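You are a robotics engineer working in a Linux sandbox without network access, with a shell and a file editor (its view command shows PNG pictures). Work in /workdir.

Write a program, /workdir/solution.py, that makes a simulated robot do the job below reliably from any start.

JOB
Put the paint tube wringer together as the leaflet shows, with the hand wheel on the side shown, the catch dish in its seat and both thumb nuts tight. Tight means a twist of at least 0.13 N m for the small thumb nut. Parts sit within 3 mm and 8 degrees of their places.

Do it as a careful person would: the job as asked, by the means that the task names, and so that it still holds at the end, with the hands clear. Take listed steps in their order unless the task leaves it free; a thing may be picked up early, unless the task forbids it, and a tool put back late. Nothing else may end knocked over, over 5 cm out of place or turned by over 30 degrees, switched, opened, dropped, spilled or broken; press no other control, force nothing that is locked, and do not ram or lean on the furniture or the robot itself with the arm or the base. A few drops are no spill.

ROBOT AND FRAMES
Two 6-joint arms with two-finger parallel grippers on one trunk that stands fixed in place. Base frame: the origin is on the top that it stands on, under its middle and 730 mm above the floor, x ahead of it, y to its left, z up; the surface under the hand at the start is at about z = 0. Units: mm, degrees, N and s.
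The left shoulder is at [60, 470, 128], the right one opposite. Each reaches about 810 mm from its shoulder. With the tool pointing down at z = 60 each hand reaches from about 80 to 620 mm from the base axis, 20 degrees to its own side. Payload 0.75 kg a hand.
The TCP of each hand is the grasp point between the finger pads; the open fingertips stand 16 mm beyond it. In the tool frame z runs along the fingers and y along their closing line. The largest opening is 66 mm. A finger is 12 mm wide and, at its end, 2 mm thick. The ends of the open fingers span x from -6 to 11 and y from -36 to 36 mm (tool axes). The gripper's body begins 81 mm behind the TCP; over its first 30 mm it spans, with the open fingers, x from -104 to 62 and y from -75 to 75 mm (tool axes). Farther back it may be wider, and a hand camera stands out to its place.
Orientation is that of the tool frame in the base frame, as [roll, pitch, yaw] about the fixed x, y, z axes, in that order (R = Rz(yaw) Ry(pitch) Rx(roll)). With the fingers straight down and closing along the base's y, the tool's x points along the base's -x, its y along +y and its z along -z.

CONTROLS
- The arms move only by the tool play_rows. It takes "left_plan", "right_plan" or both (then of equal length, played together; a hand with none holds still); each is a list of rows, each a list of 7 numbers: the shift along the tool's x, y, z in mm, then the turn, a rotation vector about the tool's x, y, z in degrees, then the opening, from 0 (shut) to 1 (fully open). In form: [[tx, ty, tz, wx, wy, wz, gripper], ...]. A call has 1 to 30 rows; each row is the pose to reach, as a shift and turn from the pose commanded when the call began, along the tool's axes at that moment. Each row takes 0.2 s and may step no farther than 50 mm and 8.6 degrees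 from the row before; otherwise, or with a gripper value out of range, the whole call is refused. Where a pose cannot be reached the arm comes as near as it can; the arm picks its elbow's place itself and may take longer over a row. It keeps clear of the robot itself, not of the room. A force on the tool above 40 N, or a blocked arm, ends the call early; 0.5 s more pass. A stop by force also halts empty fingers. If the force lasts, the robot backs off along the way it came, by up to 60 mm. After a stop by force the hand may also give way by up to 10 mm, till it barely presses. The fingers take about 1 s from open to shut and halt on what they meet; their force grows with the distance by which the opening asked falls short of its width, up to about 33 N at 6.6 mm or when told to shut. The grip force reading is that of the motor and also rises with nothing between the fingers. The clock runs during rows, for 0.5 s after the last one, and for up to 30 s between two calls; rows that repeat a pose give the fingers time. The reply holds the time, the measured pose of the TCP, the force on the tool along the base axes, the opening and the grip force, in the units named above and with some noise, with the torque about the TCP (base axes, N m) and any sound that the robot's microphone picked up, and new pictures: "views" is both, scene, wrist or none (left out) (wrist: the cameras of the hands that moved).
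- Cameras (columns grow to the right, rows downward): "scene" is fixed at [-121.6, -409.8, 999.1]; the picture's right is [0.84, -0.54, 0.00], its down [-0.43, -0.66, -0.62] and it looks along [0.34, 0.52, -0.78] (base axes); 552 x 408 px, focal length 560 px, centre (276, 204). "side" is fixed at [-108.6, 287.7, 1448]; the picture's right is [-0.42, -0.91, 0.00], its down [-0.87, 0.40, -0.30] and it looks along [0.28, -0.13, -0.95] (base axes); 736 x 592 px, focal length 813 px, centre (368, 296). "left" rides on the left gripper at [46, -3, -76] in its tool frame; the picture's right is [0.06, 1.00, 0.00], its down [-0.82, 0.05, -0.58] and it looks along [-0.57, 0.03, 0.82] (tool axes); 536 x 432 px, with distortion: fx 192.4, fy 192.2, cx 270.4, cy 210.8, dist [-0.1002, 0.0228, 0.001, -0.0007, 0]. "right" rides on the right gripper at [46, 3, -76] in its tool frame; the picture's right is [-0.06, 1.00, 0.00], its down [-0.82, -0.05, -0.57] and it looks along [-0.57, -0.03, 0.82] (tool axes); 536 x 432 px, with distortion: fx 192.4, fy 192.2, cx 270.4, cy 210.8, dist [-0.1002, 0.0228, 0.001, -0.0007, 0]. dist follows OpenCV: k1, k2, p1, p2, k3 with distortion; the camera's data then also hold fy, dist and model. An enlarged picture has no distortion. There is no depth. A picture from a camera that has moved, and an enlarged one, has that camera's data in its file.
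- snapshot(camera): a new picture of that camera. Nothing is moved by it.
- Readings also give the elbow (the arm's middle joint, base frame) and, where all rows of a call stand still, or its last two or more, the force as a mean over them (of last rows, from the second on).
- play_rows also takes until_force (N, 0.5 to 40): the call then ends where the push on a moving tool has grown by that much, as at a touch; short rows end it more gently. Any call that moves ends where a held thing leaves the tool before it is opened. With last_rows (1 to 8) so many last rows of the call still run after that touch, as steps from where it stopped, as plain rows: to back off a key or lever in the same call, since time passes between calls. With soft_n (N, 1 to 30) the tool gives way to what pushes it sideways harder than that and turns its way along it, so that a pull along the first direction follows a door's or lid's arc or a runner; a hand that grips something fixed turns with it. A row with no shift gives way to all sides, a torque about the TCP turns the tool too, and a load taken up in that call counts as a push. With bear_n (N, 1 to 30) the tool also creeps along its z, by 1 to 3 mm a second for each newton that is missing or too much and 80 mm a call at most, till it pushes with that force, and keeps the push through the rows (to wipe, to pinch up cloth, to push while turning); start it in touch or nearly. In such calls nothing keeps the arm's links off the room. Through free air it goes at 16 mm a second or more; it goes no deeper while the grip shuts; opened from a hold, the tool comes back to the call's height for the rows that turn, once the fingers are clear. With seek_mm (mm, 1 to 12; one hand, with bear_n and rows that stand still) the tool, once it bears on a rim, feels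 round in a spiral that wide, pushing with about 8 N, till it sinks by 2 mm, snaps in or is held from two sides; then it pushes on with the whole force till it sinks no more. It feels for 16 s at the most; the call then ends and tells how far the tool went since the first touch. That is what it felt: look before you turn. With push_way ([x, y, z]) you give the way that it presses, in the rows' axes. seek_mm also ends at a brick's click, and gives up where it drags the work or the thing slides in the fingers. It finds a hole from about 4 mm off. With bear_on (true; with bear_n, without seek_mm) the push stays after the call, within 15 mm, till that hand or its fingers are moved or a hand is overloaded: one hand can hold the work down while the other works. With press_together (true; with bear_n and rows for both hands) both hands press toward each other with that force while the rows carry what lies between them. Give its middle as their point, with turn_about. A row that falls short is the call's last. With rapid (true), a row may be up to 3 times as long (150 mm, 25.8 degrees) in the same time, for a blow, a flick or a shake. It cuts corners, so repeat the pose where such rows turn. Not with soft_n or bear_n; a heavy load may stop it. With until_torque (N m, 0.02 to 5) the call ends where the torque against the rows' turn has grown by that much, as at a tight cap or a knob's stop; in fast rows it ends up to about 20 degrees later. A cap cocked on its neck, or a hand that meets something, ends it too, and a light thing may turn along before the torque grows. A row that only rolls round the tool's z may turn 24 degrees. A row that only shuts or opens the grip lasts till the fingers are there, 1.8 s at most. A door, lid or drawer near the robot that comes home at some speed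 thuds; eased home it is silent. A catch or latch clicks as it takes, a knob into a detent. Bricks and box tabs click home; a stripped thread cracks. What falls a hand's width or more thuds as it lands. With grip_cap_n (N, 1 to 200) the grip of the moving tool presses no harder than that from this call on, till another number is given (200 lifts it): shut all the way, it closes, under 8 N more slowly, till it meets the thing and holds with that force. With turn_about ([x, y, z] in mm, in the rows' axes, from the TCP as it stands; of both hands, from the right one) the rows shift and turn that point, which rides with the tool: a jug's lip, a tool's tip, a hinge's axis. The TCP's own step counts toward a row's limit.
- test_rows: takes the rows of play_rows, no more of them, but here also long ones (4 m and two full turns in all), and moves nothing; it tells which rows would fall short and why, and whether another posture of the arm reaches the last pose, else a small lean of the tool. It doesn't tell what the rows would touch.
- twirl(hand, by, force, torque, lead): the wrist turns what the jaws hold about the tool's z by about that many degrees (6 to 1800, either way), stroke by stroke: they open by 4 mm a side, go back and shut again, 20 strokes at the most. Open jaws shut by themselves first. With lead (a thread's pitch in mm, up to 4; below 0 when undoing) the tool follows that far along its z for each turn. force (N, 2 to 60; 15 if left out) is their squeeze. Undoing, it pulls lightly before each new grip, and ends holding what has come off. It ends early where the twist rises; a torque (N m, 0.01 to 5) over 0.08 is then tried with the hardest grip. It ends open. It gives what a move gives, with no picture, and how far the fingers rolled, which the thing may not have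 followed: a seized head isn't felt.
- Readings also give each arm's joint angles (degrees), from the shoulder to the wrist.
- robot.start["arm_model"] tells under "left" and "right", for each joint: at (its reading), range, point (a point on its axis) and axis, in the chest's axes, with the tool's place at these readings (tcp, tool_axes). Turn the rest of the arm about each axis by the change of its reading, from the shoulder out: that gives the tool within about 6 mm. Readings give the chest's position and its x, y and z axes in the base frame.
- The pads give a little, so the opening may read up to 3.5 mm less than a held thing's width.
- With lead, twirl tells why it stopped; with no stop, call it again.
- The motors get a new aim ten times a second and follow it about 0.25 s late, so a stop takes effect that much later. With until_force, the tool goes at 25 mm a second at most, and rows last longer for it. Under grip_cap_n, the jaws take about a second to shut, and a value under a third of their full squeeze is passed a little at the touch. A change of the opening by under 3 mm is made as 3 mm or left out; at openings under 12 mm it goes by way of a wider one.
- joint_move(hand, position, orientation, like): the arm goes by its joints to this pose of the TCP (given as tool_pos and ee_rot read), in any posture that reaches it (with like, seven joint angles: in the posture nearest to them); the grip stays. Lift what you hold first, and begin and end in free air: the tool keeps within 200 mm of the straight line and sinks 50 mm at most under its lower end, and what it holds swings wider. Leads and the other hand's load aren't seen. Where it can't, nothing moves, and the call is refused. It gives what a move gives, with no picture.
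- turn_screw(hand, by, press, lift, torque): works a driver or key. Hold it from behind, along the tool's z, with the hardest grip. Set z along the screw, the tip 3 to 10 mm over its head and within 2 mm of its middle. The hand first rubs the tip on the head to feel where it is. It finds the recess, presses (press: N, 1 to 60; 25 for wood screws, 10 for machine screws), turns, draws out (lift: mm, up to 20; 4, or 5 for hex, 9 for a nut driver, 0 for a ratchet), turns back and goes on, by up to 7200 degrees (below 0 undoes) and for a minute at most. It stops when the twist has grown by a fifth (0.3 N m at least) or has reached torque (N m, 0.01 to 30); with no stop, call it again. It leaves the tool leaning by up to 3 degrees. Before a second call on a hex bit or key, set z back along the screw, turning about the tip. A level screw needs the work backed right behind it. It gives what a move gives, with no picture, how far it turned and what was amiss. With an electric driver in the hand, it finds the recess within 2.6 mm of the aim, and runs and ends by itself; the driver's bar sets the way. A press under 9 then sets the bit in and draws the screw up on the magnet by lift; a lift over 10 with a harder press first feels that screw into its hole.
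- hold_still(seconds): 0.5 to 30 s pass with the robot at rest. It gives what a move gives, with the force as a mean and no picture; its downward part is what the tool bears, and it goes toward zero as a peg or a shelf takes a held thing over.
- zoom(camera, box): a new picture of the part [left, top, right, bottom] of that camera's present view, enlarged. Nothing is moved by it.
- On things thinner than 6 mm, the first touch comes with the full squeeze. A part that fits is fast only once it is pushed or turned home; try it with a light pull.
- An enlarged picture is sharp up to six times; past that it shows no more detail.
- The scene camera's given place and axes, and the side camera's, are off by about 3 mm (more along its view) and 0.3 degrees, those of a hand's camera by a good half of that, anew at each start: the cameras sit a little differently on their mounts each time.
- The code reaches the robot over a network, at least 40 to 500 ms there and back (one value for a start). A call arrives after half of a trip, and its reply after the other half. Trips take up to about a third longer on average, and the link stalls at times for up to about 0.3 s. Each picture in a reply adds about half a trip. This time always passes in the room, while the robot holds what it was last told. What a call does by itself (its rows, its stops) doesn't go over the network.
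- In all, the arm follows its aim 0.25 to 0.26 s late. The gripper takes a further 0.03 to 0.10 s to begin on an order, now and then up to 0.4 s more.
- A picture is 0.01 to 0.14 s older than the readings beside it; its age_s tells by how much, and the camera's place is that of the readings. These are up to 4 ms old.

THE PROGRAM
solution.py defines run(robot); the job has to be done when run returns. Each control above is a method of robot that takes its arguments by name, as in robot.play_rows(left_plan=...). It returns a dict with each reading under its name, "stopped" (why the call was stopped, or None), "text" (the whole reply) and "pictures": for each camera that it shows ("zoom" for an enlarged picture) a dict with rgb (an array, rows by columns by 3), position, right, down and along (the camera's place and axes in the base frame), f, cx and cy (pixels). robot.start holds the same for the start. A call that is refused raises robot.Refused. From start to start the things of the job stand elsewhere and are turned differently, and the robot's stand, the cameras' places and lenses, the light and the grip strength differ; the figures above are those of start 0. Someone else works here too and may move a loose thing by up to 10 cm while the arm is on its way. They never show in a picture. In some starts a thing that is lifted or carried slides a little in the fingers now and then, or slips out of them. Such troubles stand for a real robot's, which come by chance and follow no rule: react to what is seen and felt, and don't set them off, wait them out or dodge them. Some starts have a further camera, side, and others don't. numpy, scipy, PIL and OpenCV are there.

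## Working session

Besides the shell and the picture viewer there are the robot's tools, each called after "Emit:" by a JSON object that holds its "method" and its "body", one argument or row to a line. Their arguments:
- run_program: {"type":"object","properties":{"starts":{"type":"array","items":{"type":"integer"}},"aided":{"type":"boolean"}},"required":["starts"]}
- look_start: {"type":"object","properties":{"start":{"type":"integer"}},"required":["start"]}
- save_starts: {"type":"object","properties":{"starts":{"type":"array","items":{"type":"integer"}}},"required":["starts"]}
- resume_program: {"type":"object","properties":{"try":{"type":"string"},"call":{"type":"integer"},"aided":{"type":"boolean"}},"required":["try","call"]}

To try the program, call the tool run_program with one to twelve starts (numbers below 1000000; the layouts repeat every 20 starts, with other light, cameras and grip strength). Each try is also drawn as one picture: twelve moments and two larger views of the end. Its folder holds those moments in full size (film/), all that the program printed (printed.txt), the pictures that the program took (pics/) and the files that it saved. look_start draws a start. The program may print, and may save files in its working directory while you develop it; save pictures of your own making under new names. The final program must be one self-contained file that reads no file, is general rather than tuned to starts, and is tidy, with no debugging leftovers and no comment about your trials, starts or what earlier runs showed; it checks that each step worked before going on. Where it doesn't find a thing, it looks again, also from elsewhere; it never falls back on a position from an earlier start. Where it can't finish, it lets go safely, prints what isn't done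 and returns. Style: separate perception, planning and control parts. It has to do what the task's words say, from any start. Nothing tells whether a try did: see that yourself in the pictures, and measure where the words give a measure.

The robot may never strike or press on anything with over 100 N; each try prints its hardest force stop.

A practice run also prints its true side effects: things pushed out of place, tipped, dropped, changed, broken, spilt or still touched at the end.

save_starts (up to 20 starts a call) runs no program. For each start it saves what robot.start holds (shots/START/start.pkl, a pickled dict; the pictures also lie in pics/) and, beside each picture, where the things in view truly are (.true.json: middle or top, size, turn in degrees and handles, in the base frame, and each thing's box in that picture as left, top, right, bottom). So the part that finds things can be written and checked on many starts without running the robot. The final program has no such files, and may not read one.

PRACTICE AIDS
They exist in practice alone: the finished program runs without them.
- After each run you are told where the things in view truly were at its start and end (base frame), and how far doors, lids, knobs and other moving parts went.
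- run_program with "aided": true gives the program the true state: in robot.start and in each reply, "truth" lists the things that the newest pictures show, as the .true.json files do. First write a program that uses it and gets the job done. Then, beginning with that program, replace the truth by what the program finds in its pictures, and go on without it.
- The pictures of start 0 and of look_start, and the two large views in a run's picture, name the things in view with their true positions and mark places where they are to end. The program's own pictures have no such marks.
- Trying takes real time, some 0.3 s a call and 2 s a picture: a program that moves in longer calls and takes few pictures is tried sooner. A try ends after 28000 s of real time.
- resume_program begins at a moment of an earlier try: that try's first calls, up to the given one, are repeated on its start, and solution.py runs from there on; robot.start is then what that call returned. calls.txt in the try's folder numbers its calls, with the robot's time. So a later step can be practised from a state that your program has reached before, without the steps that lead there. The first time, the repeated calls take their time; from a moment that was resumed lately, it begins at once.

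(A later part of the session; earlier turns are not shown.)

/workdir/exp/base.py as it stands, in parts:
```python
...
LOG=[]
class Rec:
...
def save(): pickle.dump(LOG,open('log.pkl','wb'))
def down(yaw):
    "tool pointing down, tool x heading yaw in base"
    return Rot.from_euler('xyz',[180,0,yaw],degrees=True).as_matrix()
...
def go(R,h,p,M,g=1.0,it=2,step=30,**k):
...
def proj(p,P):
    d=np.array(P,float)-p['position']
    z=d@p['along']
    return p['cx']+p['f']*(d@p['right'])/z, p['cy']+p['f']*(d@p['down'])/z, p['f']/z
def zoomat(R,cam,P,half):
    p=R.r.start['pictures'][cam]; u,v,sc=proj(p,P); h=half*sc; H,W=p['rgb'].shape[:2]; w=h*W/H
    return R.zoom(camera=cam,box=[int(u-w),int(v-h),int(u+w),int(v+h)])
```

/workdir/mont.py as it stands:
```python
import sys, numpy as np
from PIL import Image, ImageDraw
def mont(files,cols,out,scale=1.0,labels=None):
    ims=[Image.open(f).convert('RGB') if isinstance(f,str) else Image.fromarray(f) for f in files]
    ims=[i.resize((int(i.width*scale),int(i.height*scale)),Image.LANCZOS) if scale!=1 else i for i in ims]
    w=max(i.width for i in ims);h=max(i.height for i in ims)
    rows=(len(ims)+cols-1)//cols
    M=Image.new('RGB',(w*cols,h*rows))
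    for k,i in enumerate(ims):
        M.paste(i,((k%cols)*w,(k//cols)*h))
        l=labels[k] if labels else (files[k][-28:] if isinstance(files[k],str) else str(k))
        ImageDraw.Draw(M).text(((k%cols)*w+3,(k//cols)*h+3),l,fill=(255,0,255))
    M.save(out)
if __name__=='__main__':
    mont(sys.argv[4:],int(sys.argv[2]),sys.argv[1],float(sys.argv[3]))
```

Emit:
{"method": "run_program", "body": {
  "starts": [1],
  "aided": true
}}

```text
start 1: the program ran to its end; ended at 90 s after 104 calls; force stops 0; side effects: none; picture: runs/004_start1/film.png
truly, at the start (base frame, mm): hand wheel roller middle [205.0, 138.0, 25.0], turned 91.0 degrees; plain roller middle [384.0, 160.0, 30.0], turned -90.0 degrees; bearing block middle [455.0, 177.0, 22.0], turned 121.0 degrees; bearing block middle [286.0, 261.0, 22.0], turned -119.0 degrees; bridge bar middle [385.0, -240.0, 26.0], turned -90.0 degrees; catch dish middle [231.0, -336.0, 21.0], turned -171.0 degrees; small thumb nut middle [265.0, -209.0, 19.0], turned -23.0 degrees; small thumb nut middle [238.0, -407.0, 19.0], turned -161.0 degrees; wringer frame middle [334.0, -45.0, 56.0], turned -90.0 degrees; tube wringer board middle [340.0, -45.0, 15.0], turned -90.0 degrees; tube wringer leaflet middle [603.0, -21.0, 133.0], turned -91.0 degrees
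truly, at the end (base frame, mm): hand wheel roller middle [205.0, 138.0, 25.0], turned 91.0 degrees; plain roller middle [384.0, 160.0, 30.0], turned -90.0 degrees; bearing block middle [455.0, 177.0, 22.0], turned 121.0 degrees; bearing block middle [286.0, 261.0, 22.0], turned -119.0 degrees; bridge bar middle [385.0, -240.0, 26.0], turned -90.0 degrees; catch dish middle [231.0, -336.0, 21.0], turned -171.0 degrees; small thumb nut middle [265.0, -209.0, 19.0], turned -23.0 degrees; small thumb nut middle [238.0, -407.0, 19.0], turned -161.0 degrees; wringer frame middle [334.0, -45.0, 56.0], turned -90.0 degrees; tube wringer board middle [340.0, -45.0, 15.0], turned -90.0 degrees; tube wringer leaflet middle [603.0, -21.0, 133.0], turned -91.0 degrees
5] [59.5, 50.5, 0.0, 23.7, -0.6, 105.4, 15.1]
1 71.3 [345.4, -11.2, 155.1] [179.5, 0.6, 135.8] [0.6, -2.0, 1.5] [59.5, 50.6, 0.0, 23.5, -0.7, 105.5, 15.1]
1 72.1 [345.4, -10.9, 151.5] [179.4, 0.4, 135.8] [6.0, -12.7, 3.5] [59.5, 50.2, 0.0, 24.9, -0.6, 104.7, 15.1]
axis 2
1 73.0 [345.0, -10.0, 151.9] [179.3, 0.0, 135.8] [-6.1, 9.8, -3.8] [59.5, 50.6, 0.0, 24.0, -0.7, 105.6, 15.1]
1 74.0 [345.0, -10.2, 153.6] [179.4, 0.2, 135.8] [-0.3, 1.8, -0.7] [59.5, 50.5, 0.0, 23.9, -0.7, 105.6, 15.1]
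1 75.0 [345.2, -10.5, 156.8] [179.5, 0.5, 135.8] [1.5, -1.9, 1.4] [59.5, 50.8, 0.0, 22.8, -0.7, 106.2, 15.1]
1 75.9 [345.3, -10.6, 156.9] [179.5, 0.5, 135.8] [-2.2, 3.4, -1.7] [59.5, 51.0, 0.0, 22.4, -0.7, 106.4, 15.1]
1 76.7 [345.0, -10.0, 159.4] [179.4, 0.3, 135.8] [-5.6, 10.9, -5.0] [59.5, 51.5, 0.0, 20.8, -0.7, 107.5, 15.1]
1 77.6 [345.2, -10.2, 161.6] [179.5, 0.5, 135.8] [-6.6, 10.3, -2.5] [59.5, 51.9, 0.0, 19.6, -0.7, 108.2, 15.1]
-1 78.5 [345.4, -10.4, 160.3] [179.5, 0.6, 135.8] [-0.2, -0.5, 0.9] [59.5, 51.3, 0.0, 21.1, -0.7, 107.2, 15.1]
-1 79.3 [345.5, -10.6, 160.2] [179.5, 0.6, 135.8] [-0.4, -1.1, 1.6] [59.5, 51.2, 0.0, 21.2, -0.7, 107.1, 15.1]
-1 80.2 [345.7, -11.2, 160.0] [179.6, 0.8, 135.8] [1.2, -3.7, 2.9] [59.5, 51.1, 0.0, 21.5, -0.7, 106.8, 15.1]
-1 81.1 [345.2, -10.1, 152.4] [179.4, 0.2, 135.8] [7.3, -13.6, 3.5] [59.5, 50.3, 0.0, 24.6, -0.7, 105.2, 15.1]
-1 81.9 [345.3, -10.2, 152.5] [179.4, 0.2, 135.8] [1.5, -2.1, -0.7] [59.5, 50.5, 0.0, 24.2, -0.7, 105.3, 15.1]
-1 82.8 [345.7, -10.7, 152.2] [179.4, 0.4, 135.8] [7.0, -11.0, 4.7] [59.5, 50.2, 0.0, 24.7, -0.7, 104.9, 15.1]
-1 83.7 [345.8, -10.9, 152.2] [179.4, 0.4, 135.8] [-0.1, -0.9, -0.1] [59.5, 50.4, 0.0, 24.4, -0.7, 105.0, 15.1]
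-1 84.5 [345.8, -10.9, 152.2] [179.5, 0.4, 135.8] [3.0, -5.5, 1.6] [59.5, 50.3, 0.0, 24.5, -0.7, 104.9, 15.1]
-1 85.4 [346.2, -11.6, 151.7] [179.5, 0.6, 135.8] [5.8, -9.8, 3.8] [59.5, 50.2, 0.0, 24.9, -0.7, 104.5, 15.1]
-1 86.2 [346.3, -11.1, 148.1] [179.4, 0.4, 135.8] [7.3, -12.2, 4.8] [59.5, 49.9, 0.0, 26.1, -0.6, 103.8, 15.1]
1 87.1 [346.1, -10.8, 148.0] [179.4, 0.2, 135.8] [2.2, -3.5, -0.7] [59.5, 50.1, 0.0, 25.9, -0.7, 104.0, 15.1]
1 88.0 [345.3, -9.9, 149.1] [179.3, -0.1, 135.8] [-4.6, 8.4, -4.5] [59.5, 50.3, 0.0, 25.2, -0.7, 104.8, 15.1]
1 88.8 [345.3, -9.9, 149.3] [179.3, -0.1, 135.8] [-4.2, 7.6, -3.8] [59.5, 50.3, 0.0, 25.1, -0.7, 104.8, 15.1]
1 89.7 [345.2, -9.8, 149.4] [179.3, 0.0, 135.8] [-0.3, -0.4, -2.2] [59.5, 50.2, 0.0, 25.3, -0.7, 104.7, 15.1]
49.184709787368774
```

```bash
cd /workdir; D=$(ls -d runs/* | tail -1); ls $D $D/pics/*.png; cat $D/printed.txt
```

```text
runs/004_start1/pics/000_left.png
runs/004_start1/pics/000_right.png
runs/004_start1/pics/000_scene.png
runs/004_start1/pics/000_side.png
runs/004_start1/pics/007_scene.png
runs/004_start1/pics/008_zoom.png
runs/004_start1/pics/009_side.png
runs/004_start1/pics/010_zoom.png
runs/004_start1/pics/015_left.png
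runs/004_start1/pics/016_zoom.png
runs/004_start1/pics/020_left.png
runs/004_start1/pics/021_zoom.png
runs/004_start1/pics/026_left.png
runs/004_start1/pics/027_zoom.png
runs/004_start1/pics/032_left.png
runs/004_start1/pics/033_zoom.png
runs/004_start1/pics/037_left.png
runs/004_start1/pics/038_zoom.png
runs/004_start1/pics/043_left.png
runs/004_start1/pics/044_left.png
runs/004_start1/pics/045_left.png
runs/004_start1/pics/046_left.png
runs/004_start1/pics/048_zoom.png
runs/004_start1/pics/049_zoom.png
runs/004_start1/pics/050_zoom.png

runs/004_start1:
calls.txt
film
film.png
log.pkl
pics
printed.txt
solution.py
{'stopped': None, 'text': 'left hand would fall short: row 2 (row 2: the arm is stretched; short by 788.0 mm and 0.0 degrees; no clear posture reaches the last pose from here)', 'left hand would fall short': 'row 2 (row 2: the arm is stretched; short by 788.0 mm and 0.0 degrees; no clear posture reaches the last pose from here)', 'truth': [{'name': 'hand wheel roller', 'centre': [205.0, 138.0, 25.0], 'size': [124.0, 32.0, 32.0], 'yaw': 91.0, 'tilt': 4, 'foot_top_z': [5.0, 45.0]}, {'name': 'plain roller', 'centre': [384.0, 160.0, 30.0], 'size': [106.0, 20.0, 20.0], 'yaw': -90.0, 'tilt': 10, 'foot_top_z': [18.0, 41.0]}, {'name': 'bearing block', 'centre': [455.0, 177.0, 22.0], 'size': [21.0, 20.0, 19.0], 'yaw': 121.0, 'tilt': 0, 'foot_top_z': [12.0, 31.0]}, {'name': 'bearing block', 'centre': [286.0, 261.0, 22.0], 'size': [21.0, 20.0, 19.0], 'yaw': -119.0, 'tilt': 0, 'foot_top_z': [12.0, 31.0]}, {'name': 'bridge bar', 'centre': [385.0, -240.0, 26.0], 'size': [110.0, 48.0, 8.0], 'yaw': -90.0, 'tilt': 0, 'foot_top_z': [22.0, 30.0]}, {'name': 'catch dish', 'centre': [231.0, -336.0, 21.0], 'size': [48.0, 48.0, 18.0], 'yaw': -171.0, 'tilt': 0, 'foot_top_z': [12.0, 30.0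]}, {'name': 'small thumb nut', 'centre': [265.0, -209.0, 19.0], 'size': [26.0, 26.0, 14.0], 'yaw': -23.0, 'tilt': 0, 'foot_top_z': [12.0, 26.0]}, {'name': 'small thumb nut', 'centre': [238.0, -407.0, 19.0], 'size': [26.0, 26.0, 14.0], 'yaw': -161.0, 'tilt': 0, 'foot_top_z': [12.0, 26.0]}, {'name': 'wringer frame', 'centre': [334.0, -45.0, 56.0], 'size': [106.0, 124.0, 88.0], 'yaw': -90.0, 'tilt': 0, 'foot_top_z': [12.0, 100.0]}, {'name': 'tube wringer board', 'centre': [340.0, -45.0, 15.0], 'size': [860.0, 280.0, 30.0], 'yaw': -90.0, 'tilt': 0, 'foot_top_z': [0.0, 30.0]}, {'name': 'tube wringer leaflet', 'centre': [603.0, -21.0, 133.0], 'size': [420.0, 193.0, 265.0], 'yaw': -91.0, 'tilt': 0, 'foot_top_z': [0.0, 265.0]}], 'pictures': {}}
time: 4.0
left_tool_pos: [334.8, 111.9, 231.2]
left_ee_rot: [179.1, -0.8, 179.8]
left_force: [2.0, -4.4, 3.6]
left_wrist_torque: [0.12, -0.01, 0.02]
left_opening: 66.1
left_grip_force: 0.0
left_joint angles: [52.4, 20.0, 0.0, 62.1, 0.2, 99.1, 52.2]
left_elbow: [157.1, 345.0, 390.1]
right_tool_pos: [300.3, -451.5, 249.2]
right_ee_rot: [179.9, 0.3, 179.9]
right_force: [4.8, -1.1, 3.7]
right_wrist_torque: [0.07, 0.11, 0.08]
right_opening: 66.1
right_grip_force: 0.0
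right_joint angles: [4.3, -22.4, 0.0, 108.4, 0.1, 93.7, 4.3]
right_elbow: [0.8, -473.9, 428.0]
right joints allow a turn about the tool's z of: [170.0, -180.0]
chest position: [0.0, 0.1, 128.1]
chest axes: [[1.0, 0.0, 0.0], [0.0, 1.0, 0.0], [0.0, 0.0, 1.0]]
dict_keys(['stopped', 'text', 'time', 'left_tool_pos', 'left_ee_rot', 'left_force', 'left_wrist_torque', 'left_opening', 'left_grip_force', 'left_joint angles', 'left_elbow', 'right_tool_pos', 'right_ee_rot', 'right_force', 'right_wrist_torque', 'right_opening', 'right_grip_force', 'right_joint angles', 'right_elbow', "right joints allow a turn about the tool's z of", 'chest position', 'chest axes', 'truth', 'pictures'])
15.1 [337.1, 7.3, 191.1] [178.3, -0.3, 180.0] [-1.7, 3.4, -3.6] [59.3, 50.7, 0.0, 16.0, -0.6, 115.0, 59.0]
18.1 [338.5, 4.1, 190.1] [178.8, 0.0, -179.9] [-1.4, 4.2, 0.6] [59.3, 52.3, 0.0, 13.1, -0.7, 115.7, 59.1]
21.4 [340.8, 0.2, 185.7] [179.5, 0.4, 172.8] [2.9, -5.6, -0.7] [59.4, 52.0, 0.0, 14.5, -0.7, 113.7, 51.9]
24.9 [344.2, -5.9, 173.3] [179.6, 0.5, 153.1] [0.6, -1.6, -0.2] [59.4, 53.1, 0.0, 14.9, -0.7, 111.8, 32.2]
28.0 [345.2, -7.6, 165.3] [179.4, 0.2, 150.8] [3.4, -5.3, 1.3] [59.4, 53.4, 0.0, 15.9, -0.7, 110.9, 29.9]
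{'position': array([302.5,  11.7, 241.8]), 'right': array([0.4354, 0.9002, 0.0109]), 'down': array([ 0.7321, -0.3611,  0.5777]), 'along': array([ 0.524 , -0.2435, -0.8162]), 'f': 343.5, 'cx': 272.0, 'cy': 365.3, 'age_s': 0.023}
0.72 32.5 47.9 0.1
0.39 33.9 25.8 0.0
0.3 35.1 20.1 0.0
0 36.4 0.0 26.2
axis 0
1 38.2 [348.5, -12.9, 146.4] [179.3, -0.3, 135.7] [6.7, -11.5, 1.8] [59.4, 54.6, 0.0, 17.3, -0.7, 108.6, 14.9]
1 39.1 [347.2, -11.1, 144.6] [179.2, -0.7, 135.7] [5.3, -9.5, -1.4] [59.4, 53.0, 0.0, 20.9, -0.6, 107.1, 14.9]
1 40.0 [347.2, -11.0, 146.9] [179.3, -0.3, 135.7] [10.7, -15.6, 1.9] [59.4, 52.0, 0.0, 22.4, -0.6, 106.2, 14.9]
1 40.8 [346.5, -10.0, 147.2] [179.3, -0.3, 135.7] [10.8, -17.3, 3.5] [59.4, 51.0, 0.0, 24.2, -0.6, 105.3, 14.9]
1 41.7 [346.4, -9.8, 146.7] [179.3, -0.3, 135.7] [11.1, -19.0, 3.2] [59.4, 50.7, 0.0, 24.9, -0.6, 104.9, 14.9]
1 42.6 [345.5, -8.5, 147.2] [179.3, -0.2, 135.7] [11.4, -18.3, 3.8] [59.4, 49.5, 0.0, 27.2, -0.6, 103.8, 14.9]
-1 43.4 [345.4, -8.4, 147.3] [179.3, -0.3, 135.7] [1.8, -2.9, -2.9] [59.4, 49.6, 0.0, 26.9, -0.6, 104.0, 14.9]
-1 44.3 [345.6, -8.5, 150.5] [179.3, -0.2, 135.7] [-4.5, 7.6, -4.6] [59.4, 49.9, 0.0, 25.7, -0.6, 104.8, 14.9]
-1 45.2 [345.9, -9.4, 154.2] [179.4, 0.2, 135.7] [-7.5, 11.2, -4.4] [59.4, 50.2, 0.0, 24.4, -0.6, 105.4, 14.9]
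-1 46.0 [346.4, -10.1, 159.3] [179.5, 0.7, 135.7] [-8.6, 14.0, -2.7] [59.4, 50.9, 0.0, 22.1, -0.6, 106.5, 14.9]
-1 46.9 [347.5, -12.0, 161.1] [179.6, 1.1, 135.7] [-4.4, 7.4, -0.3] [59.4, 52.3, 0.0, 19.0, -0.7, 107.8, 14.9]
-1 47.7 [347.7, -12.1, 159.9] [179.6, 1.0, 135.7] [-4.2, 7.0, 0.0] [59.4, 52.5, 0.0, 18.7, -0.7, 107.9, 14.9]
-1 48.6 [347.7, -12.4, 157.0] [179.5, 0.6, 135.7] [-6.9, 8.7, -2.2] [59.4, 53.5, 0.0, 17.3, -0.7, 108.7, 14.9]
-1 49.5 [348.0, -12.8, 156.9] [179.6, 0.8, 135.7] [1.3, -2.4, 1.6] [59.4, 53.3, 0.0, 17.7, -0.7, 108.4, 14.9]
-1 50.3 [348.0, -12.8, 156.7] [179.6, 0.8, 135.7] [2.1, -1.8, 2.3] [59.4, 53.3, 0.0, 17.7, -0.7, 108.4, 14.9]
-1 51.2 [348.0, -12.8, 156.7] [179.5, 0.8, 135.7] [-2.0, 5.2, -0.8] [59.4, 53.5, 0.0, 17.4, -0.7, 108.5, 14.9]
1 52.0 [348.0, -12.8, 156.7] [179.5, 0.8, 135.7] [-2.1, 5.0, -0.6] [59.4, 53.5, 0.0, 17.4, -0.7, 108.5, 14.9]
1 52.9 [347.8, -12.9, 156.5] [179.5, 0.7, 135.7] [2.7, -6.1, 2.7] [59.4, 53.2, 0.0, 18.0, -0.7, 108.2, 14.9]
1 53.8 [346.9, -11.2, 147.3] [179.3, -0.3, 135.7] [4.3, -7.9, 0.0] [59.4, 52.2, 0.0, 21.9, -0.7, 106.4, 14.9]
1 54.6 [347.1, -10.9, 146.3] [179.3, -0.2, 135.7] [10.7, -15.4, 2.6] [59.4, 51.5, 0.0, 23.4, -0.6, 105.5, 14.9]
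axis 1
1 55.6 [346.9, -10.6, 145.9] [179.2, -0.4, 135.7] [4.8, -9.7, -0.8] [59.4, 51.6, 0.0, 23.4, -0.6, 105.6, 14.9]
1 56.5 [346.8, -10.4, 146.3] [179.3, -0.3, 135.7] [10.9, -17.6, 3.4] [59.4, 51.3, 0.0, 23.9, -0.6, 105.3, 14.9]
1 57.4 [346.6, -10.3, 145.8] [179.3, -0.3, 135.7] [8.6, -16.1, 1.7] [59.4, 51.1, 0.0, 24.4, -0.6, 105.1, 14.9]
1 58.2 [346.4, -9.3, 146.5] [179.3, -0.2, 135.7] [10.4, -19.9, 4.3] [59.4, 50.2, 0.0, 26.0, -0.6, 104.3, 14.9]
1 59.1 [346.8, -8.9, 146.5] [179.3, -0.3, 135.7] [6.8, -12.8, 0.8] [59.3, 50.3, 0.0, 25.8, -0.6, 104.4, 14.8]
1 59.9 [348.4, -8.4, 146.7] [179.3, -0.2, 135.7] [10.2, -20.1, 3.3] [59.1, 50.2, 0.0, 26.0, -0.6, 104.3, 14.6]
-1 60.8 [348.6, -8.2, 146.8] [179.3, -0.2, 135.7] [9.9, -18.0, 4.1] [59.1, 50.1, 0.0, 26.1, -0.6, 104.2, 14.6]
-1 61.7 [348.8, -8.2, 147.0] [179.3, -0.2, 135.7] [4.2, -6.7, -0.4] [59.1, 50.2, 0.0, 25.8, -0.6, 104.4, 14.6]
-1 62.5 [348.7, -8.1, 147.2] [179.3, -0.2, 135.7] [1.3, -0.1, -1.8] [59.1, 50.3, 0.0, 25.7, -0.6, 104.5, 14.6]
-1 63.5 [348.5, -7.9, 147.2] [179.3, -0.2, 135.7] [1.1, -2.6, -1.6] [59.1, 50.2, 0.0, 25.7, -0.6, 104.5, 14.6]
-1 64.3 [348.4, -7.7, 147.5] [179.3, -0.3, 135.8] [0.9, -0.4, -3.0] [59.1, 50.2, 0.0, 25.7, -0.6, 104.6, 14.7]
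-1 65.2 [348.4, -7.8, 147.7] [179.3, -0.2, 135.9] [2.7, -2.6, -0.5] [59.1, 50.2, 0.0, 25.7, -0.6, 104.5, 14.8]
-1 66.1 [348.4, -7.7, 147.8] [179.3, -0.1, 135.9] [7.0, -9.7, 1.1] [59.1, 50.1, 0.0, 26.0, -0.6, 104.3, 14.8]
-1 67.0 [347.3, -8.4, 149.7] [179.3, -0.1, 135.8] [-4.5, 7.9, -4.9] [59.3, 50.4, 0.0, 24.9, -0.6, 105.0, 14.9]
-1 67.8 [347.2, -8.5, 149.8] [179.3, -0.1, 135.8] [-4.5, 8.0, -4.3] [59.3, 50.4, 0.0, 24.9, -0.6, 105.0, 14.9]
-1 68.7 [345.3, -10.7, 155.1] [179.4, 0.4, 135.8] [-6.0, 13.1, -4.2] [59.5, 50.9, 0.0, 23.0, -0.7, 106.0, 15.1]
1 69.5 [345.3, -10.8, 155.2] [179.4, 0.4, 135.8] [-6.5, 12.3, -3.7] [59.5, 50.9, 0.0, 22.9, -0.7, 106.0, 15.1]
1 70.4 [345.4, -11.1, 155.1] [179.5, 0.6, 135.8] [3.9, -4.9, 2.5] [59.5, 50.5, 0.0, 23.7, -0.6, 105.4, 15.1]
1 71.3 [345.4, -11.2, 155.1] [179.5, 0.6, 135.8] [0.6, -2.0, 1.5] [59.5, 50.6, 0.0, 23.5, -0.7, 105.5, 15.1]
1 72.1 [345.4, -10.9, 151.5] [179.4, 0.4, 135.8] [6.0, -12.7, 3.5] [59.5, 50.2, 0.0, 24.9, -0.6, 104.7, 15.1]
axis 2
1 73.0 [345.0, -10.0, 151.9] [179.3, 0.0, 135.8] [-6.1, 9.8, -3.8] [59.5, 50.6, 0.0, 24.0, -0.7, 105.6, 15.1]
1 74.0 [345.0, -10.2, 153.6] [179.4, 0.2, 135.8] [-0.3, 1.8, -0.7] [59.5, 50.5, 0.0, 23.9, -0.7, 105.6, 15.1]
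1 75.0 [345.2, -10.5, 156.8] [179.5, 0.5, 135.8] [1.5, -1.9, 1.4] [59.5, 50.8, 0.0, 22.8, -0.7, 106.2, 15.1]
1 75.9 [345.3, -10.6, 156.9] [179.5, 0.5, 135.8] [-2.2, 3.4, -1.7] [59.5, 51.0, 0.0, 22.4, -0.7, 106.4, 15.1]
1 76.7 [345.0, -10.0, 159.4] [179.4, 0.3, 135.8] [-5.6, 10.9, -5.0] [59.5, 51.5, 0.0, 20.8, -0.7, 107.5, 15.1]
1 77.6 [345.2, -10.2, 161.6] [179.5, 0.5, 135.8] [-6.6, 10.3, -2.5] [59.5, 51.9, 0.0, 19.6, -0.7, 108.2, 15.1]
-1 78.5 [345.4, -10.4, 160.3] [179.5, 0.6, 135.8] [-0.2, -0.5, 0.9] [59.5, 51.3, 0.0, 21.1, -0.7, 107.2, 15.1]
-1 79.3 [345.5, -10.6, 160.2] [179.5, 0.6, 135.8] [-0.4, -1.1, 1.6] [59.5, 51.2, 0.0, 21.2, -0.7, 107.1, 15.1]
-1 80.2 [345.7, -11.2, 160.0] [179.6, 0.8, 135.8] [1.2, -3.7, 2.9] [59.5, 51.1, 0.0, 21.5, -0.7, 106.8, 15.1]
-1 81.1 [345.2, -10.1, 152.4] [179.4, 0.2, 135.8] [7.3, -13.6, 3.5] [59.5, 50.3, 0.0, 24.6, -0.7, 105.2, 15.1]
-1 81.9 [345.3, -10.2, 152.5] [179.4, 0.2, 135.8] [1.5, -2.1, -0.7] [59.5, 50.5, 0.0, 24.2, -0.7, 105.3, 15.1]
-1 82.8 [345.7, -10.7, 152.2] [179.4, 0.4, 135.8] [7.0, -11.0, 4.7] [59.5, 50.2, 0.0, 24.7, -0.7, 104.9, 15.1]
-1 83.7 [345.8, -10.9, 152.2] [179.4, 0.4, 135.8] [-0.1, -0.9, -0.1] [59.5, 50.4, 0.0, 24.4, -0.7, 105.0, 15.1]
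-1 84.5 [345.8, -10.9, 152.2] [179.5, 0.4, 135.8] [3.0, -5.5, 1.6] [59.5, 50.3, 0.0, 24.5, -0.7, 104.9, 15.1]
-1 85.4 [346.2, -11.6, 151.7] [179.5, 0.6, 135.8] [5.8, -9.8, 3.8] [59.5, 50.2, 0.0, 24.9, -0.7, 104.5, 15.1]
-1 86.2 [346.3, -11.1, 148.1] [179.4, 0.4, 135.8] [7.3, -12.2, 4.8] [59.5, 49.9, 0.0, 26.1, -0.6, 103.8, 15.1]
1 87.1 [346.1, -10.8, 148.0] [179.4, 0.2, 135.8] [2.2, -3.5, -0.7] [59.5, 50.1, 0.0, 25.9, -0.7, 104.0, 15.1]
1 88.0 [345.3, -9.9, 149.1] [179.3, -0.1, 135.8] [-4.6, 8.4, -4.5] [59.5, 50.3, 0.0, 25.2, -0.7, 104.8, 15.1]
1 88.8 [345.3, -9.9, 149.3] [179.3, -0.1, 135.8] [-4.2, 7.6, -3.8] [59.5, 50.3, 0.0, 25.1, -0.7, 104.8, 15.1]
1 89.7 [345.2, -9.8, 149.4] [179.3, 0.0, 135.8] [-0.3, -0.4, -2.2] [59.5, 50.2, 0.0, 25.3, -0.7, 104.7, 15.1]
49.184709787368774
```

```bash
cd /workdir; P=runs/004_start1/pics; python3 mont.py v/a.png 3 1 $P/008_zoom.png $P/037_left.png $P/038_zoom.png $P/044_left.png $P/048_zoom.png $P/049_zoom.png
```

```text
(no output)
```

View /workdir/v/a.png

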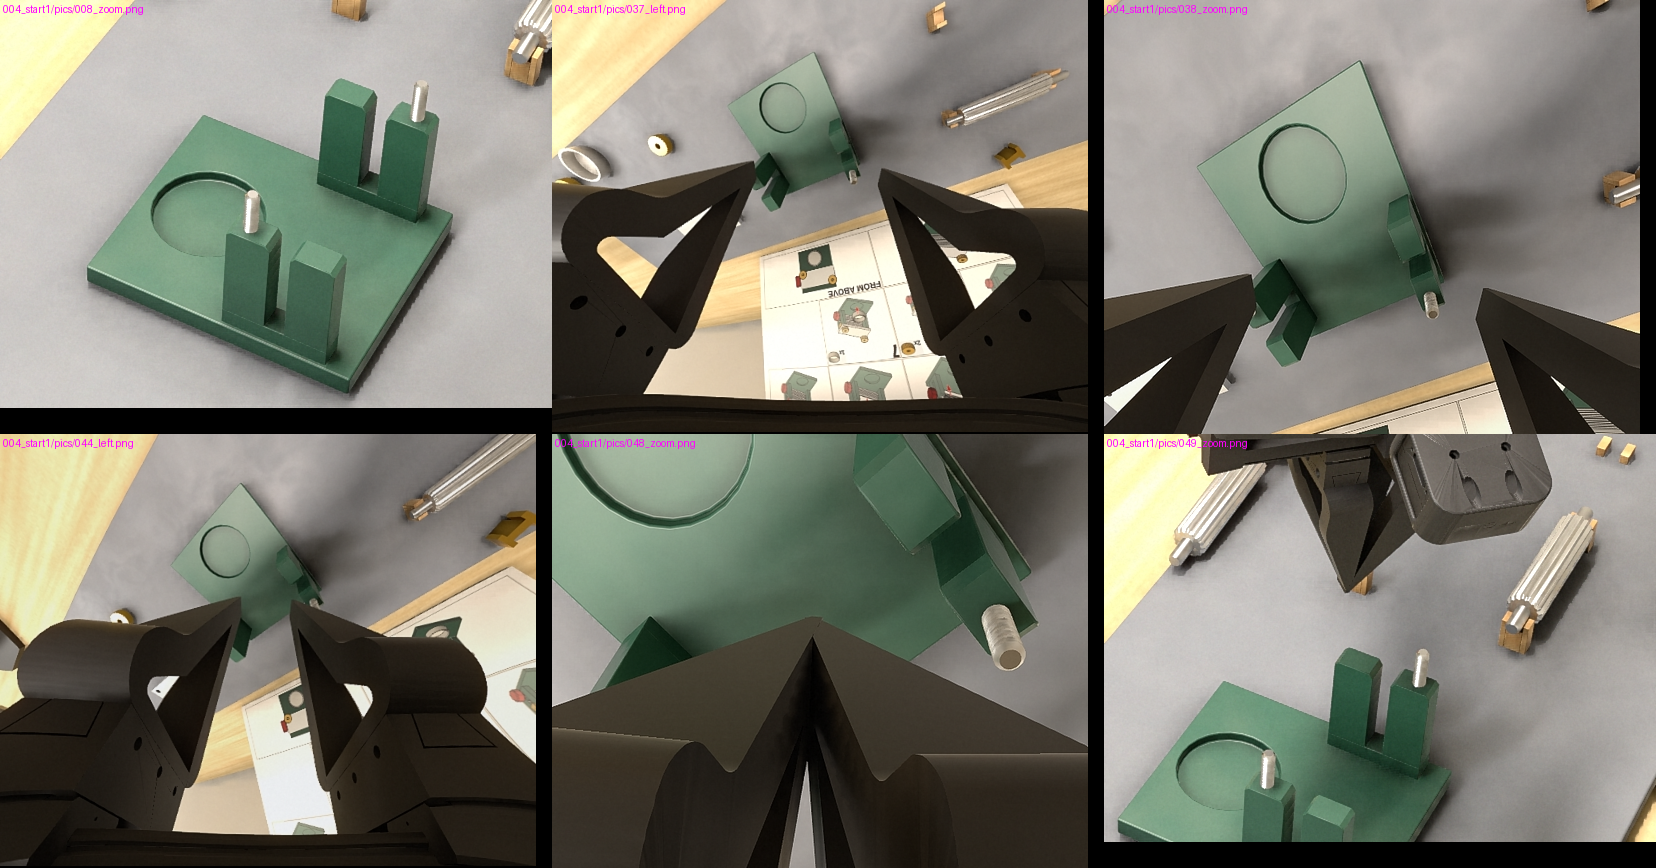

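```bash
cd /workdir; cat > exp/e2.py <<'E'
def hz(R,h,P,half,tag):
    r=R.snapshot(camera=h); p=r['pictures'][h]; LOG[-1][1]['tag']=tag+'_full'
    u,v,sc=proj(p,P); hh=max(36,half*sc+12); w=hh*536/432
    R.zoom(camera=h,box=[int(max(0,u-w)),int(max(0,v-hh)),int(min(536,u+w)),int(min(432,v+hh))]); LOG[-1][1]['tag']=tag
def run(robot):
    R=Rec(robot)
    TT=robot.start['truth']
    T={t['name']:t for t in TT}
    F=np.array(T['wringer frame']['centre'])
    go(R,'left',[250,560,250],down(180))
    for c in ['scene','side']:
        R.snapshot(camera=c)
        for t in TT:
            if 'board' in t['name']: continue
            zoomat(R,c,t['centre'],max(t['size'])*0.7 if max(t['size'])>80 else 70); LOG[-1][1]['tag']=t['name']
    for yaw,p in [(180,[340,F[1],200]),(180,[370,F[1],135]),(180,[290,F[1],100]),(90,[370,F[1],130]),(90,[370,F[1]+90,90]),(135,[370,F[1],130]),(45,[370,F[1],130]),(0,[370,F[1],130])]:
        go(R,'left',[p[0],p[1],170],down(yaw),it=1)
        r=go(R,'left',p,down(yaw),it=3); print(r['time'],r['left_tool_pos'],r['left_ee_rot'],r['left_force'],r['left_joint angles'])
        hz(R,'left',F+[10,0,0],80,'wringer frame')
        go(R,'left',[p[0],p[1],170],down(yaw),it=1)
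    go(R,'left',[370,F[1],140],down(90),it=3)
    for ax in range(3):
        print('axis',ax)
        for s in [1]*6+[-1]*10+[1]*4+[0]*2:
            row=[0]*6+[1]; row[ax]=s*(-1 if ax==2 else 1)
            r=R.play_rows(left_plan=[row]); print(s,r['left_tool_pos'],r['left_ee_rot'],r['left_force'])
    go(R,'left',[370,F[1],180],down(90),it=1)
    for t in TT:
        if 'board' in t['name'] or 'frame' in t['name']: continue
        c=np.array(t['centre']); h='left' if c[1]>50 else 'right'
        if t['name']=='bridge bar': go(R,'left',[250,500,250],down(180))
        if c[1]==81: continue
        for dy in [-60,0,60]:
            yaw=180+dy+(-30 if h=='left' else 50)
            if dy==-60: go(R,h,[c[0],c[1],170],down(yaw),it=1)
            go(R,h,c+[0,0,55],down(yaw),it=2)
            hz(R,h,c,max(t['size'])*0.6,t['name'])
        go(R,h,[c[0],c[1],170],down(yaw),it=1)
    save()
E
cat exp/base.py exp/e2.py > solution.py
```

```text
(no output)
```

Emit:
{"method": "run_program", "body": {
  "starts": [0],
  "aided": true
}}

```text
start 0: the program ran to its end; ended at 306 s after 248 calls; force stops 0; side effects: none; picture: runs/005_start0/film.png
truly, at the start (base frame, mm): hand wheel roller middle [236.0, 350.0, 22.0], turned -164.0 degrees; plain roller middle [385.0, 310.0, 30.0], turned -90.0 degrees; bearing block middle [377.0, 485.0, 22.0], turned -106.0 degrees; bearing block middle [225.0, 265.0, 22.0], turned 30.0 degrees; bridge bar middle [385.0, -90.0, 26.0], turned -90.0 degrees; catch dish middle [309.0, -123.0, 21.0], turned -127.0 degrees; small thumb nut middle [262.0, 18.0, 19.0], turned -175.0 degrees; small thumb nut middle [210.0, 81.0, 19.0], turned -129.0 degrees; wringer frame middle [334.0, 105.0, 56.0], turned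 -90.0 degrees; tube wringer board middle [340.0, 105.0, 15.0], turned -90.0 degrees
truly, at the end (base frame, mm): hand wheel roller middle [236.0, 350.0, 22.0], turned -164.0 degrees; plain roller middle [385.0, 310.0, 30.0], turned -90.0 degrees; bearing block middle [377.0, 485.0, 22.0], turned -106.0 degrees; bearing block middle [225.0, 265.0, 22.0], turned 30.0 degrees; bridge bar middle [385.0, -90.0, 26.0], turned -90.0 degrees; catch dish middle [309.0, -123.0, 21.0], turned -127.0 degrees; small thumb nut middle [262.0, 18.0, 19.0], turned -175.0 degrees; small thumb nut middle [210.0, 81.0, 19.0], turned -129.0 degrees; wringer frame middle [334.0, 105.0, 56.0], turned -90.0 degrees; tube wringer board middle [340.0, 105.0, 15.0], turned -90.0 degrees; tube wringer leaflet middle [612.0, 107.0, 133.0], turned -90.0 degrees
6.6, 6.3, -3.2]
1 [368.7, 105.7, 144.2] [-180.0, 0.3, 90.2] [-8.6, 9.4, -3.6]
1 [368.8, 105.8, 144.3] [-180.0, 0.3, 90.2] [-9.5, 8.9, -3.2]
-1 [369.0, 105.7, 144.5] [-180.0, 0.3, 90.2] [-8.5, 7.9, -2.9]
-1 [369.1, 105.7, 144.6] [-180.0, 0.3, 90.2] [-4.6, 4.3, -2.2]
-1 [369.2, 105.7, 144.6] [-180.0, 0.3, 90.2] [-2.3, 1.3, -1.0]
-1 [369.2, 105.5, 144.7] [-180.0, 0.4, 90.2] [0.7, -0.8, 0.7]
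-1 [369.4, 105.3, 144.6] [179.9, 0.5, 90.2] [5.1, -5.0, 2.8]
-1 [369.3, 105.3, 144.5] [179.9, 0.4, 90.2] [4.2, -5.5, 3.6]
-1 [368.9, 106.0, 142.5] [180.0, 0.3, 90.2] [7.0, -8.7, 1.6]
-1 [368.5, 106.3, 141.8] [-179.9, 0.2, 90.2] [8.1, -9.1, 2.7]
-1 [367.4, 105.5, 141.6] [-179.9, 0.2, 90.1] [8.5, -8.7, 2.3]
-1 [367.1, 105.8, 140.8] [-179.9, 0.2, 90.2] [9.0, -8.9, 1.9]
1 [367.1, 105.7, 140.8] [-179.9, 0.2, 90.2] [6.5, -7.5, 1.0]
1 [367.0, 105.7, 140.8] [-179.9, 0.2, 90.2] [3.7, -3.0, 0.5]
1 [366.9, 105.7, 140.9] [-179.9, 0.2, 90.1] [3.9, -2.2, -0.2]
1 [366.8, 105.7, 141.0] [-179.9, 0.2, 90.1] [0.6, 0.6, -1.7]
0 [366.8, 105.7, 141.1] [-179.9, 0.2, 90.1] [-0.1, -0.4, -0.7]
0 [366.9, 105.7, 141.2] [-179.9, 0.2, 90.1] [0.2, -0.7, -1.2]
axis 2
1 [366.3, 106.0, 141.6] [-179.8, 0.1, 90.1] [-1.1, 1.1, -2.3]
1 [366.3, 106.0, 141.8] [-179.8, 0.1, 90.1] [-1.9, 2.2, -2.7]
1 [365.7, 106.9, 141.8] [-179.6, -0.1, 90.1] [-4.8, 4.2, -3.4]
1 [365.6, 107.1, 142.6] [-179.5, -0.2, 90.1] [-4.6, 5.1, -4.1]
1 [365.5, 107.3, 142.9] [-179.5, -0.2, 90.1] [-4.8, 5.0, -4.6]
1 [365.4, 106.8, 144.2] [-179.5, -0.2, 90.1] [-4.3, 4.7, -4.7]
-1 [366.0, 106.5, 145.1] [-179.6, -0.1, 90.1] [-1.3, 1.3, -1.5]
-1 [366.2, 106.2, 145.3] [-179.7, 0.0, 90.1] [-1.5, 2.1, -1.1]
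-1 [366.7, 105.8, 145.5] [-179.8, 0.2, 90.1] [2.1, -2.2, -0.1]
-1 [367.1, 105.3, 145.5] [180.0, 0.3, 90.2] [3.1, -4.3, 1.0]
-1 [367.3, 104.7, 145.4] [179.9, 0.4, 90.2] [3.4, -4.1, 2.7]
-1 [367.7, 104.5, 144.7] [179.8, 0.5, 90.2] [5.3, -5.9, 2.7]
-1 [367.8, 104.4, 144.6] [179.8, 0.6, 90.2] [4.0, -5.0, 2.8]
-1 [368.0, 104.1, 144.4] [179.7, 0.7, 90.2] [3.5, -3.5, 3.8]
-1 [368.2, 104.1, 144.1] [179.7, 0.7, 90.2] [3.8, -4.2, 2.5]
-1 [368.3, 104.1, 142.7] [179.7, 0.7, 90.2] [2.8, -4.8, 3.8]
1 [368.0, 104.4, 142.4] [179.8, 0.6, 90.2] [3.4, -4.8, 2.5]
1 [367.2, 105.6, 142.1] [-180.0, 0.4, 90.2] [-2.0, 2.2, -0.9]
1 [366.9, 106.0, 142.2] [-179.9, 0.3, 90.2] [-2.3, 2.6, -1.6]
1 [366.9, 105.9, 142.3] [-179.9, 0.3, 90.2] [-1.9, 1.1, -1.5]
0 [367.0, 105.9, 142.4] [-179.9, 0.3, 90.2] [-0.4, 2.5, -1.9]
0 [367.0, 105.9, 142.5] [-179.9, 0.3, 90.2] [0.0, -0.3, -1.1]
```

```bash
cd /workdir; D=$(ls -d runs/* | tail -1); head -56 $D/printed.txt
```

```text
22.3 [341.0, 104.2, 198.3] [179.9, 0.0, -180.0] [0.9, -3.0, -0.1] [52.5, 20.7, 0.0, 67.2, 0.0, 92.2, 52.5]
29.8 [369.8, 106.9, 133.3] [179.6, -0.4, 179.8] [-3.7, 4.8, -0.7] [49.5, 25.3, 0.0, 72.4, 0.1, 82.9, 49.3]
38.0 [288.7, 105.8, 97.1] [179.5, -0.3, -179.9] [-0.5, 1.4, 1.6] [57.9, 17.9, 0.0, 91.3, 0.0, 71.5, 57.9]
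48.1 [370.4, 106.0, 128.6] [-179.8, -0.2, 89.9] [1.8, -2.2, 3.7] [49.5, 25.5, 0.0, 73.0, 0.0, 81.8, -40.7]
56.5 [369.3, 197.2, 87.9] [-179.4, -0.3, 89.9] [-1.5, 2.1, 1.1] [41.4, 15.4, 0.0, 96.9, 0.1, 68.4, -48.9]
65.3 [368.1, 106.5, 128.1] [-179.8, -0.8, 134.8] [-5.1, 4.5, -1.5] [49.6, 25.5, 0.0, 73.2, 0.3, 82.1, 4.3]
75.3 [369.4, 107.2, 129.3] [-179.5, -0.1, 44.9] [-4.9, 5.6, 0.5] [49.6, 25.2, 0.0, 73.4, -0.1, 81.8, -85.5]
84.2 [369.2, 105.8, 129.2] [-179.8, 0.3, 0.0] [-3.8, 5.2, 0.4] [49.6, 25.3, 0.0, 73.2, 0.0, 81.7, -130.4]
axis 0
1 [368.7, 105.1, 138.0] [-179.8, -0.1, 90.2] [9.6, -10.5, 1.2]
1 [368.4, 105.4, 138.1] [-179.7, -0.1, 90.2] [8.7, -11.7, 1.2]
1 [367.8, 105.7, 138.4] [-179.8, -0.1, 90.2] [10.0, -11.7, 1.4]
1 [367.0, 106.7, 138.9] [-179.8, -0.1, 90.2] [9.2, -12.0, 1.7]
1 [367.0, 107.9, 138.3] [-179.8, -0.1, 90.2] [8.3, -11.5, 0.9]
1 [367.0, 108.2, 138.5] [-179.8, -0.1, 90.2] [8.9, -10.4, 0.6]
-1 [367.0, 108.4, 138.6] [-179.8, 0.0, 90.2] [7.0, -9.0, 0.1]
-1 [366.6, 108.5, 138.7] [-179.7, -0.1, 90.2] [3.8, -4.6, -0.9]
-1 [366.6, 108.5, 138.9] [-179.7, -0.1, 90.2] [-1.2, 1.2, -1.9]
-1 [366.6, 108.5, 139.1] [-179.7, -0.1, 90.2] [-1.0, 0.0, -2.6]
-1 [366.8, 108.4, 140.4] [-179.7, -0.1, 90.2] [-5.4, 6.4, -4.8]
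-1 [367.0, 108.1, 141.3] [-179.8, 0.0, 90.2] [-6.0, 7.0, -4.2]
-1 [367.4, 107.7, 142.5] [-179.9, 0.1, 90.2] [-6.6, 9.4, -3.9]
-1 [367.8, 107.1, 143.1] [-179.9, 0.2, 90.2] [-7.3, 10.4, -3.3]
-1 [368.0, 106.1, 145.0] [179.9, 0.3, 90.2] [-7.3, 10.4, -2.9]
-1 [368.2, 105.2, 144.5] [-180.0, 0.3, 90.2] [-7.8, 10.9, -2.6]
1 [368.2, 105.0, 144.6] [-180.0, 0.3, 90.1] [-5.3, 8.5, -3.0]
1 [368.1, 104.9, 144.6] [-180.0, 0.3, 90.1] [-1.0, 2.8, 0.3]
1 [368.5, 104.0, 144.6] [179.8, 0.5, 90.1] [6.1, -5.6, 2.5]
1 [368.4, 104.1, 144.4] [179.8, 0.5, 90.1] [4.9, -5.4, 2.7]
0 [368.3, 104.1, 144.3] [179.8, 0.5, 90.1] [4.7, -4.6, 2.3]
0 [368.2, 104.2, 144.2] [179.8, 0.5, 90.1] [4.3, -4.1, 1.5]
axis 1
1 [368.1, 104.3, 144.2] [179.8, 0.5, 90.1] [2.9, -3.3, 0.9]
1 [368.1, 104.3, 144.1] [179.9, 0.5, 90.1] [-0.6, 1.0, 0.2]
1 [368.0, 104.5, 144.1] [179.9, 0.4, 90.1] [-3.7, 3.0, -1.4]
1 [368.0, 104.8, 144.2] [-180.0, 0.3, 90.2] [-6.6, 6.3, -3.2]
1 [368.7, 105.7, 144.2] [-180.0, 0.3, 90.2] [-8.6, 9.4, -3.6]
1 [368.8, 105.8, 144.3] [-180.0, 0.3, 90.2] [-9.5, 8.9, -3.2]
-1 [369.0, 105.7, 144.5] [-180.0, 0.3, 90.2] [-8.5, 7.9, -2.9]
-1 [369.1, 105.7, 144.6] [-180.0, 0.3, 90.2] [-4.6, 4.3, -2.2]
-1 [369.2, 105.7, 144.6] [-180.0, 0.3, 90.2] [-2.3, 1.3, -1.0]
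-1 [369.2, 105.5, 144.7] [-180.0, 0.4, 90.2] [0.7, -0.8, 0.7]
-1 [369.4, 105.3, 144.6] [179.9, 0.5, 90.2] [5.1, -5.0, 2.8]
-1 [369.3, 105.3, 144.5] [179.9, 0.4, 90.2] [4.2, -5.5, 3.6]
-1 [368.9, 106.0, 142.5] [180.0, 0.3, 90.2] [7.0, -8.7, 1.6]
-1 [368.5, 106.3, 141.8] [-179.9, 0.2, 90.2] [8.1, -9.1, 2.7]
-1 [367.4, 105.5, 141.6] [-179.9, 0.2, 90.1] [8.5, -8.7, 2.3]
-1 [367.1, 105.8, 140.8] [-179.9, 0.2, 90.2] [9.0, -8.9, 1.9]
1 [367.1, 105.7, 140.8] [-179.9, 0.2, 90.2] [6.5, -7.5, 1.0]
1 [367.0, 105.7, 140.8] [-179.9, 0.2, 90.2] [3.7, -3.0, 0.5]
1 [366.9, 105.7, 140.9] [-179.9, 0.2, 90.1] [3.9, -2.2, -0.2]
1 [366.8, 105.7, 141.0] [-179.9, 0.2, 90.1] [0.6, 0.6, -1.7]
0 [366.8, 105.7, 141.1] [-179.9, 0.2, 90.1] [-0.1, -0.4, -0.7]
0 [366.9, 105.7, 141.2] [-179.9, 0.2, 90.1] [0.2, -0.7, -1.2]
axis 2
1 [366.3, 106.0, 141.6] [-179.8, 0.1, 90.1] [-1.1, 1.1, -2.3]
```

```bash
cd /workdir
python3 - <<'E'
import pickle
from mont import mont
L=pickle.load(open('runs/005_start0/log.pkl','rb'))
Z=[(i,k,r['pictures']['zoom']) for i,(n,k,r) in enumerate(L) if n=='zoom' and k['camera'] in('left','right')]
A=[z for z in Z if 'frame' in z[1]['tag']]
mont([z[2]['rgb'] for z in A],4,'v/a.png',0.85,[str(z[0]) for z in A])
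A=[z for z in Z if 'frame' not in z[1]['tag']]
print([(z[0],z[1]['tag']) for z in A])
A=[A[i] for i in [0,2,3,5,6,7,9,11,12,14,15,18]]
mont([z[2]['rgb'] for z in A],4,'v/b.png',0.85,[str(z[0]) for z in A])
E
```

```text
[(153, 'hand wheel roller'), (157, 'hand wheel roller'), (161, 'hand wheel roller'), (167, 'plain roller'), (171, 'plain roller'), (175, 'plain roller'), (181, 'bearing block'), (185, 'bearing block'), (189, 'bearing block'), (195, 'bearing block'), (199, 'bearing block'), (203, 'bearing block'), (211, 'bridge bar'), (215, 'bridge bar'), (219, 'bridge bar'), (225, 'catch dish'), (229, 'catch dish'), (233, 'catch dish'), (239, 'small thumb nut'), (243, 'small thumb nut'), (247, 'small thumb nut')]
```

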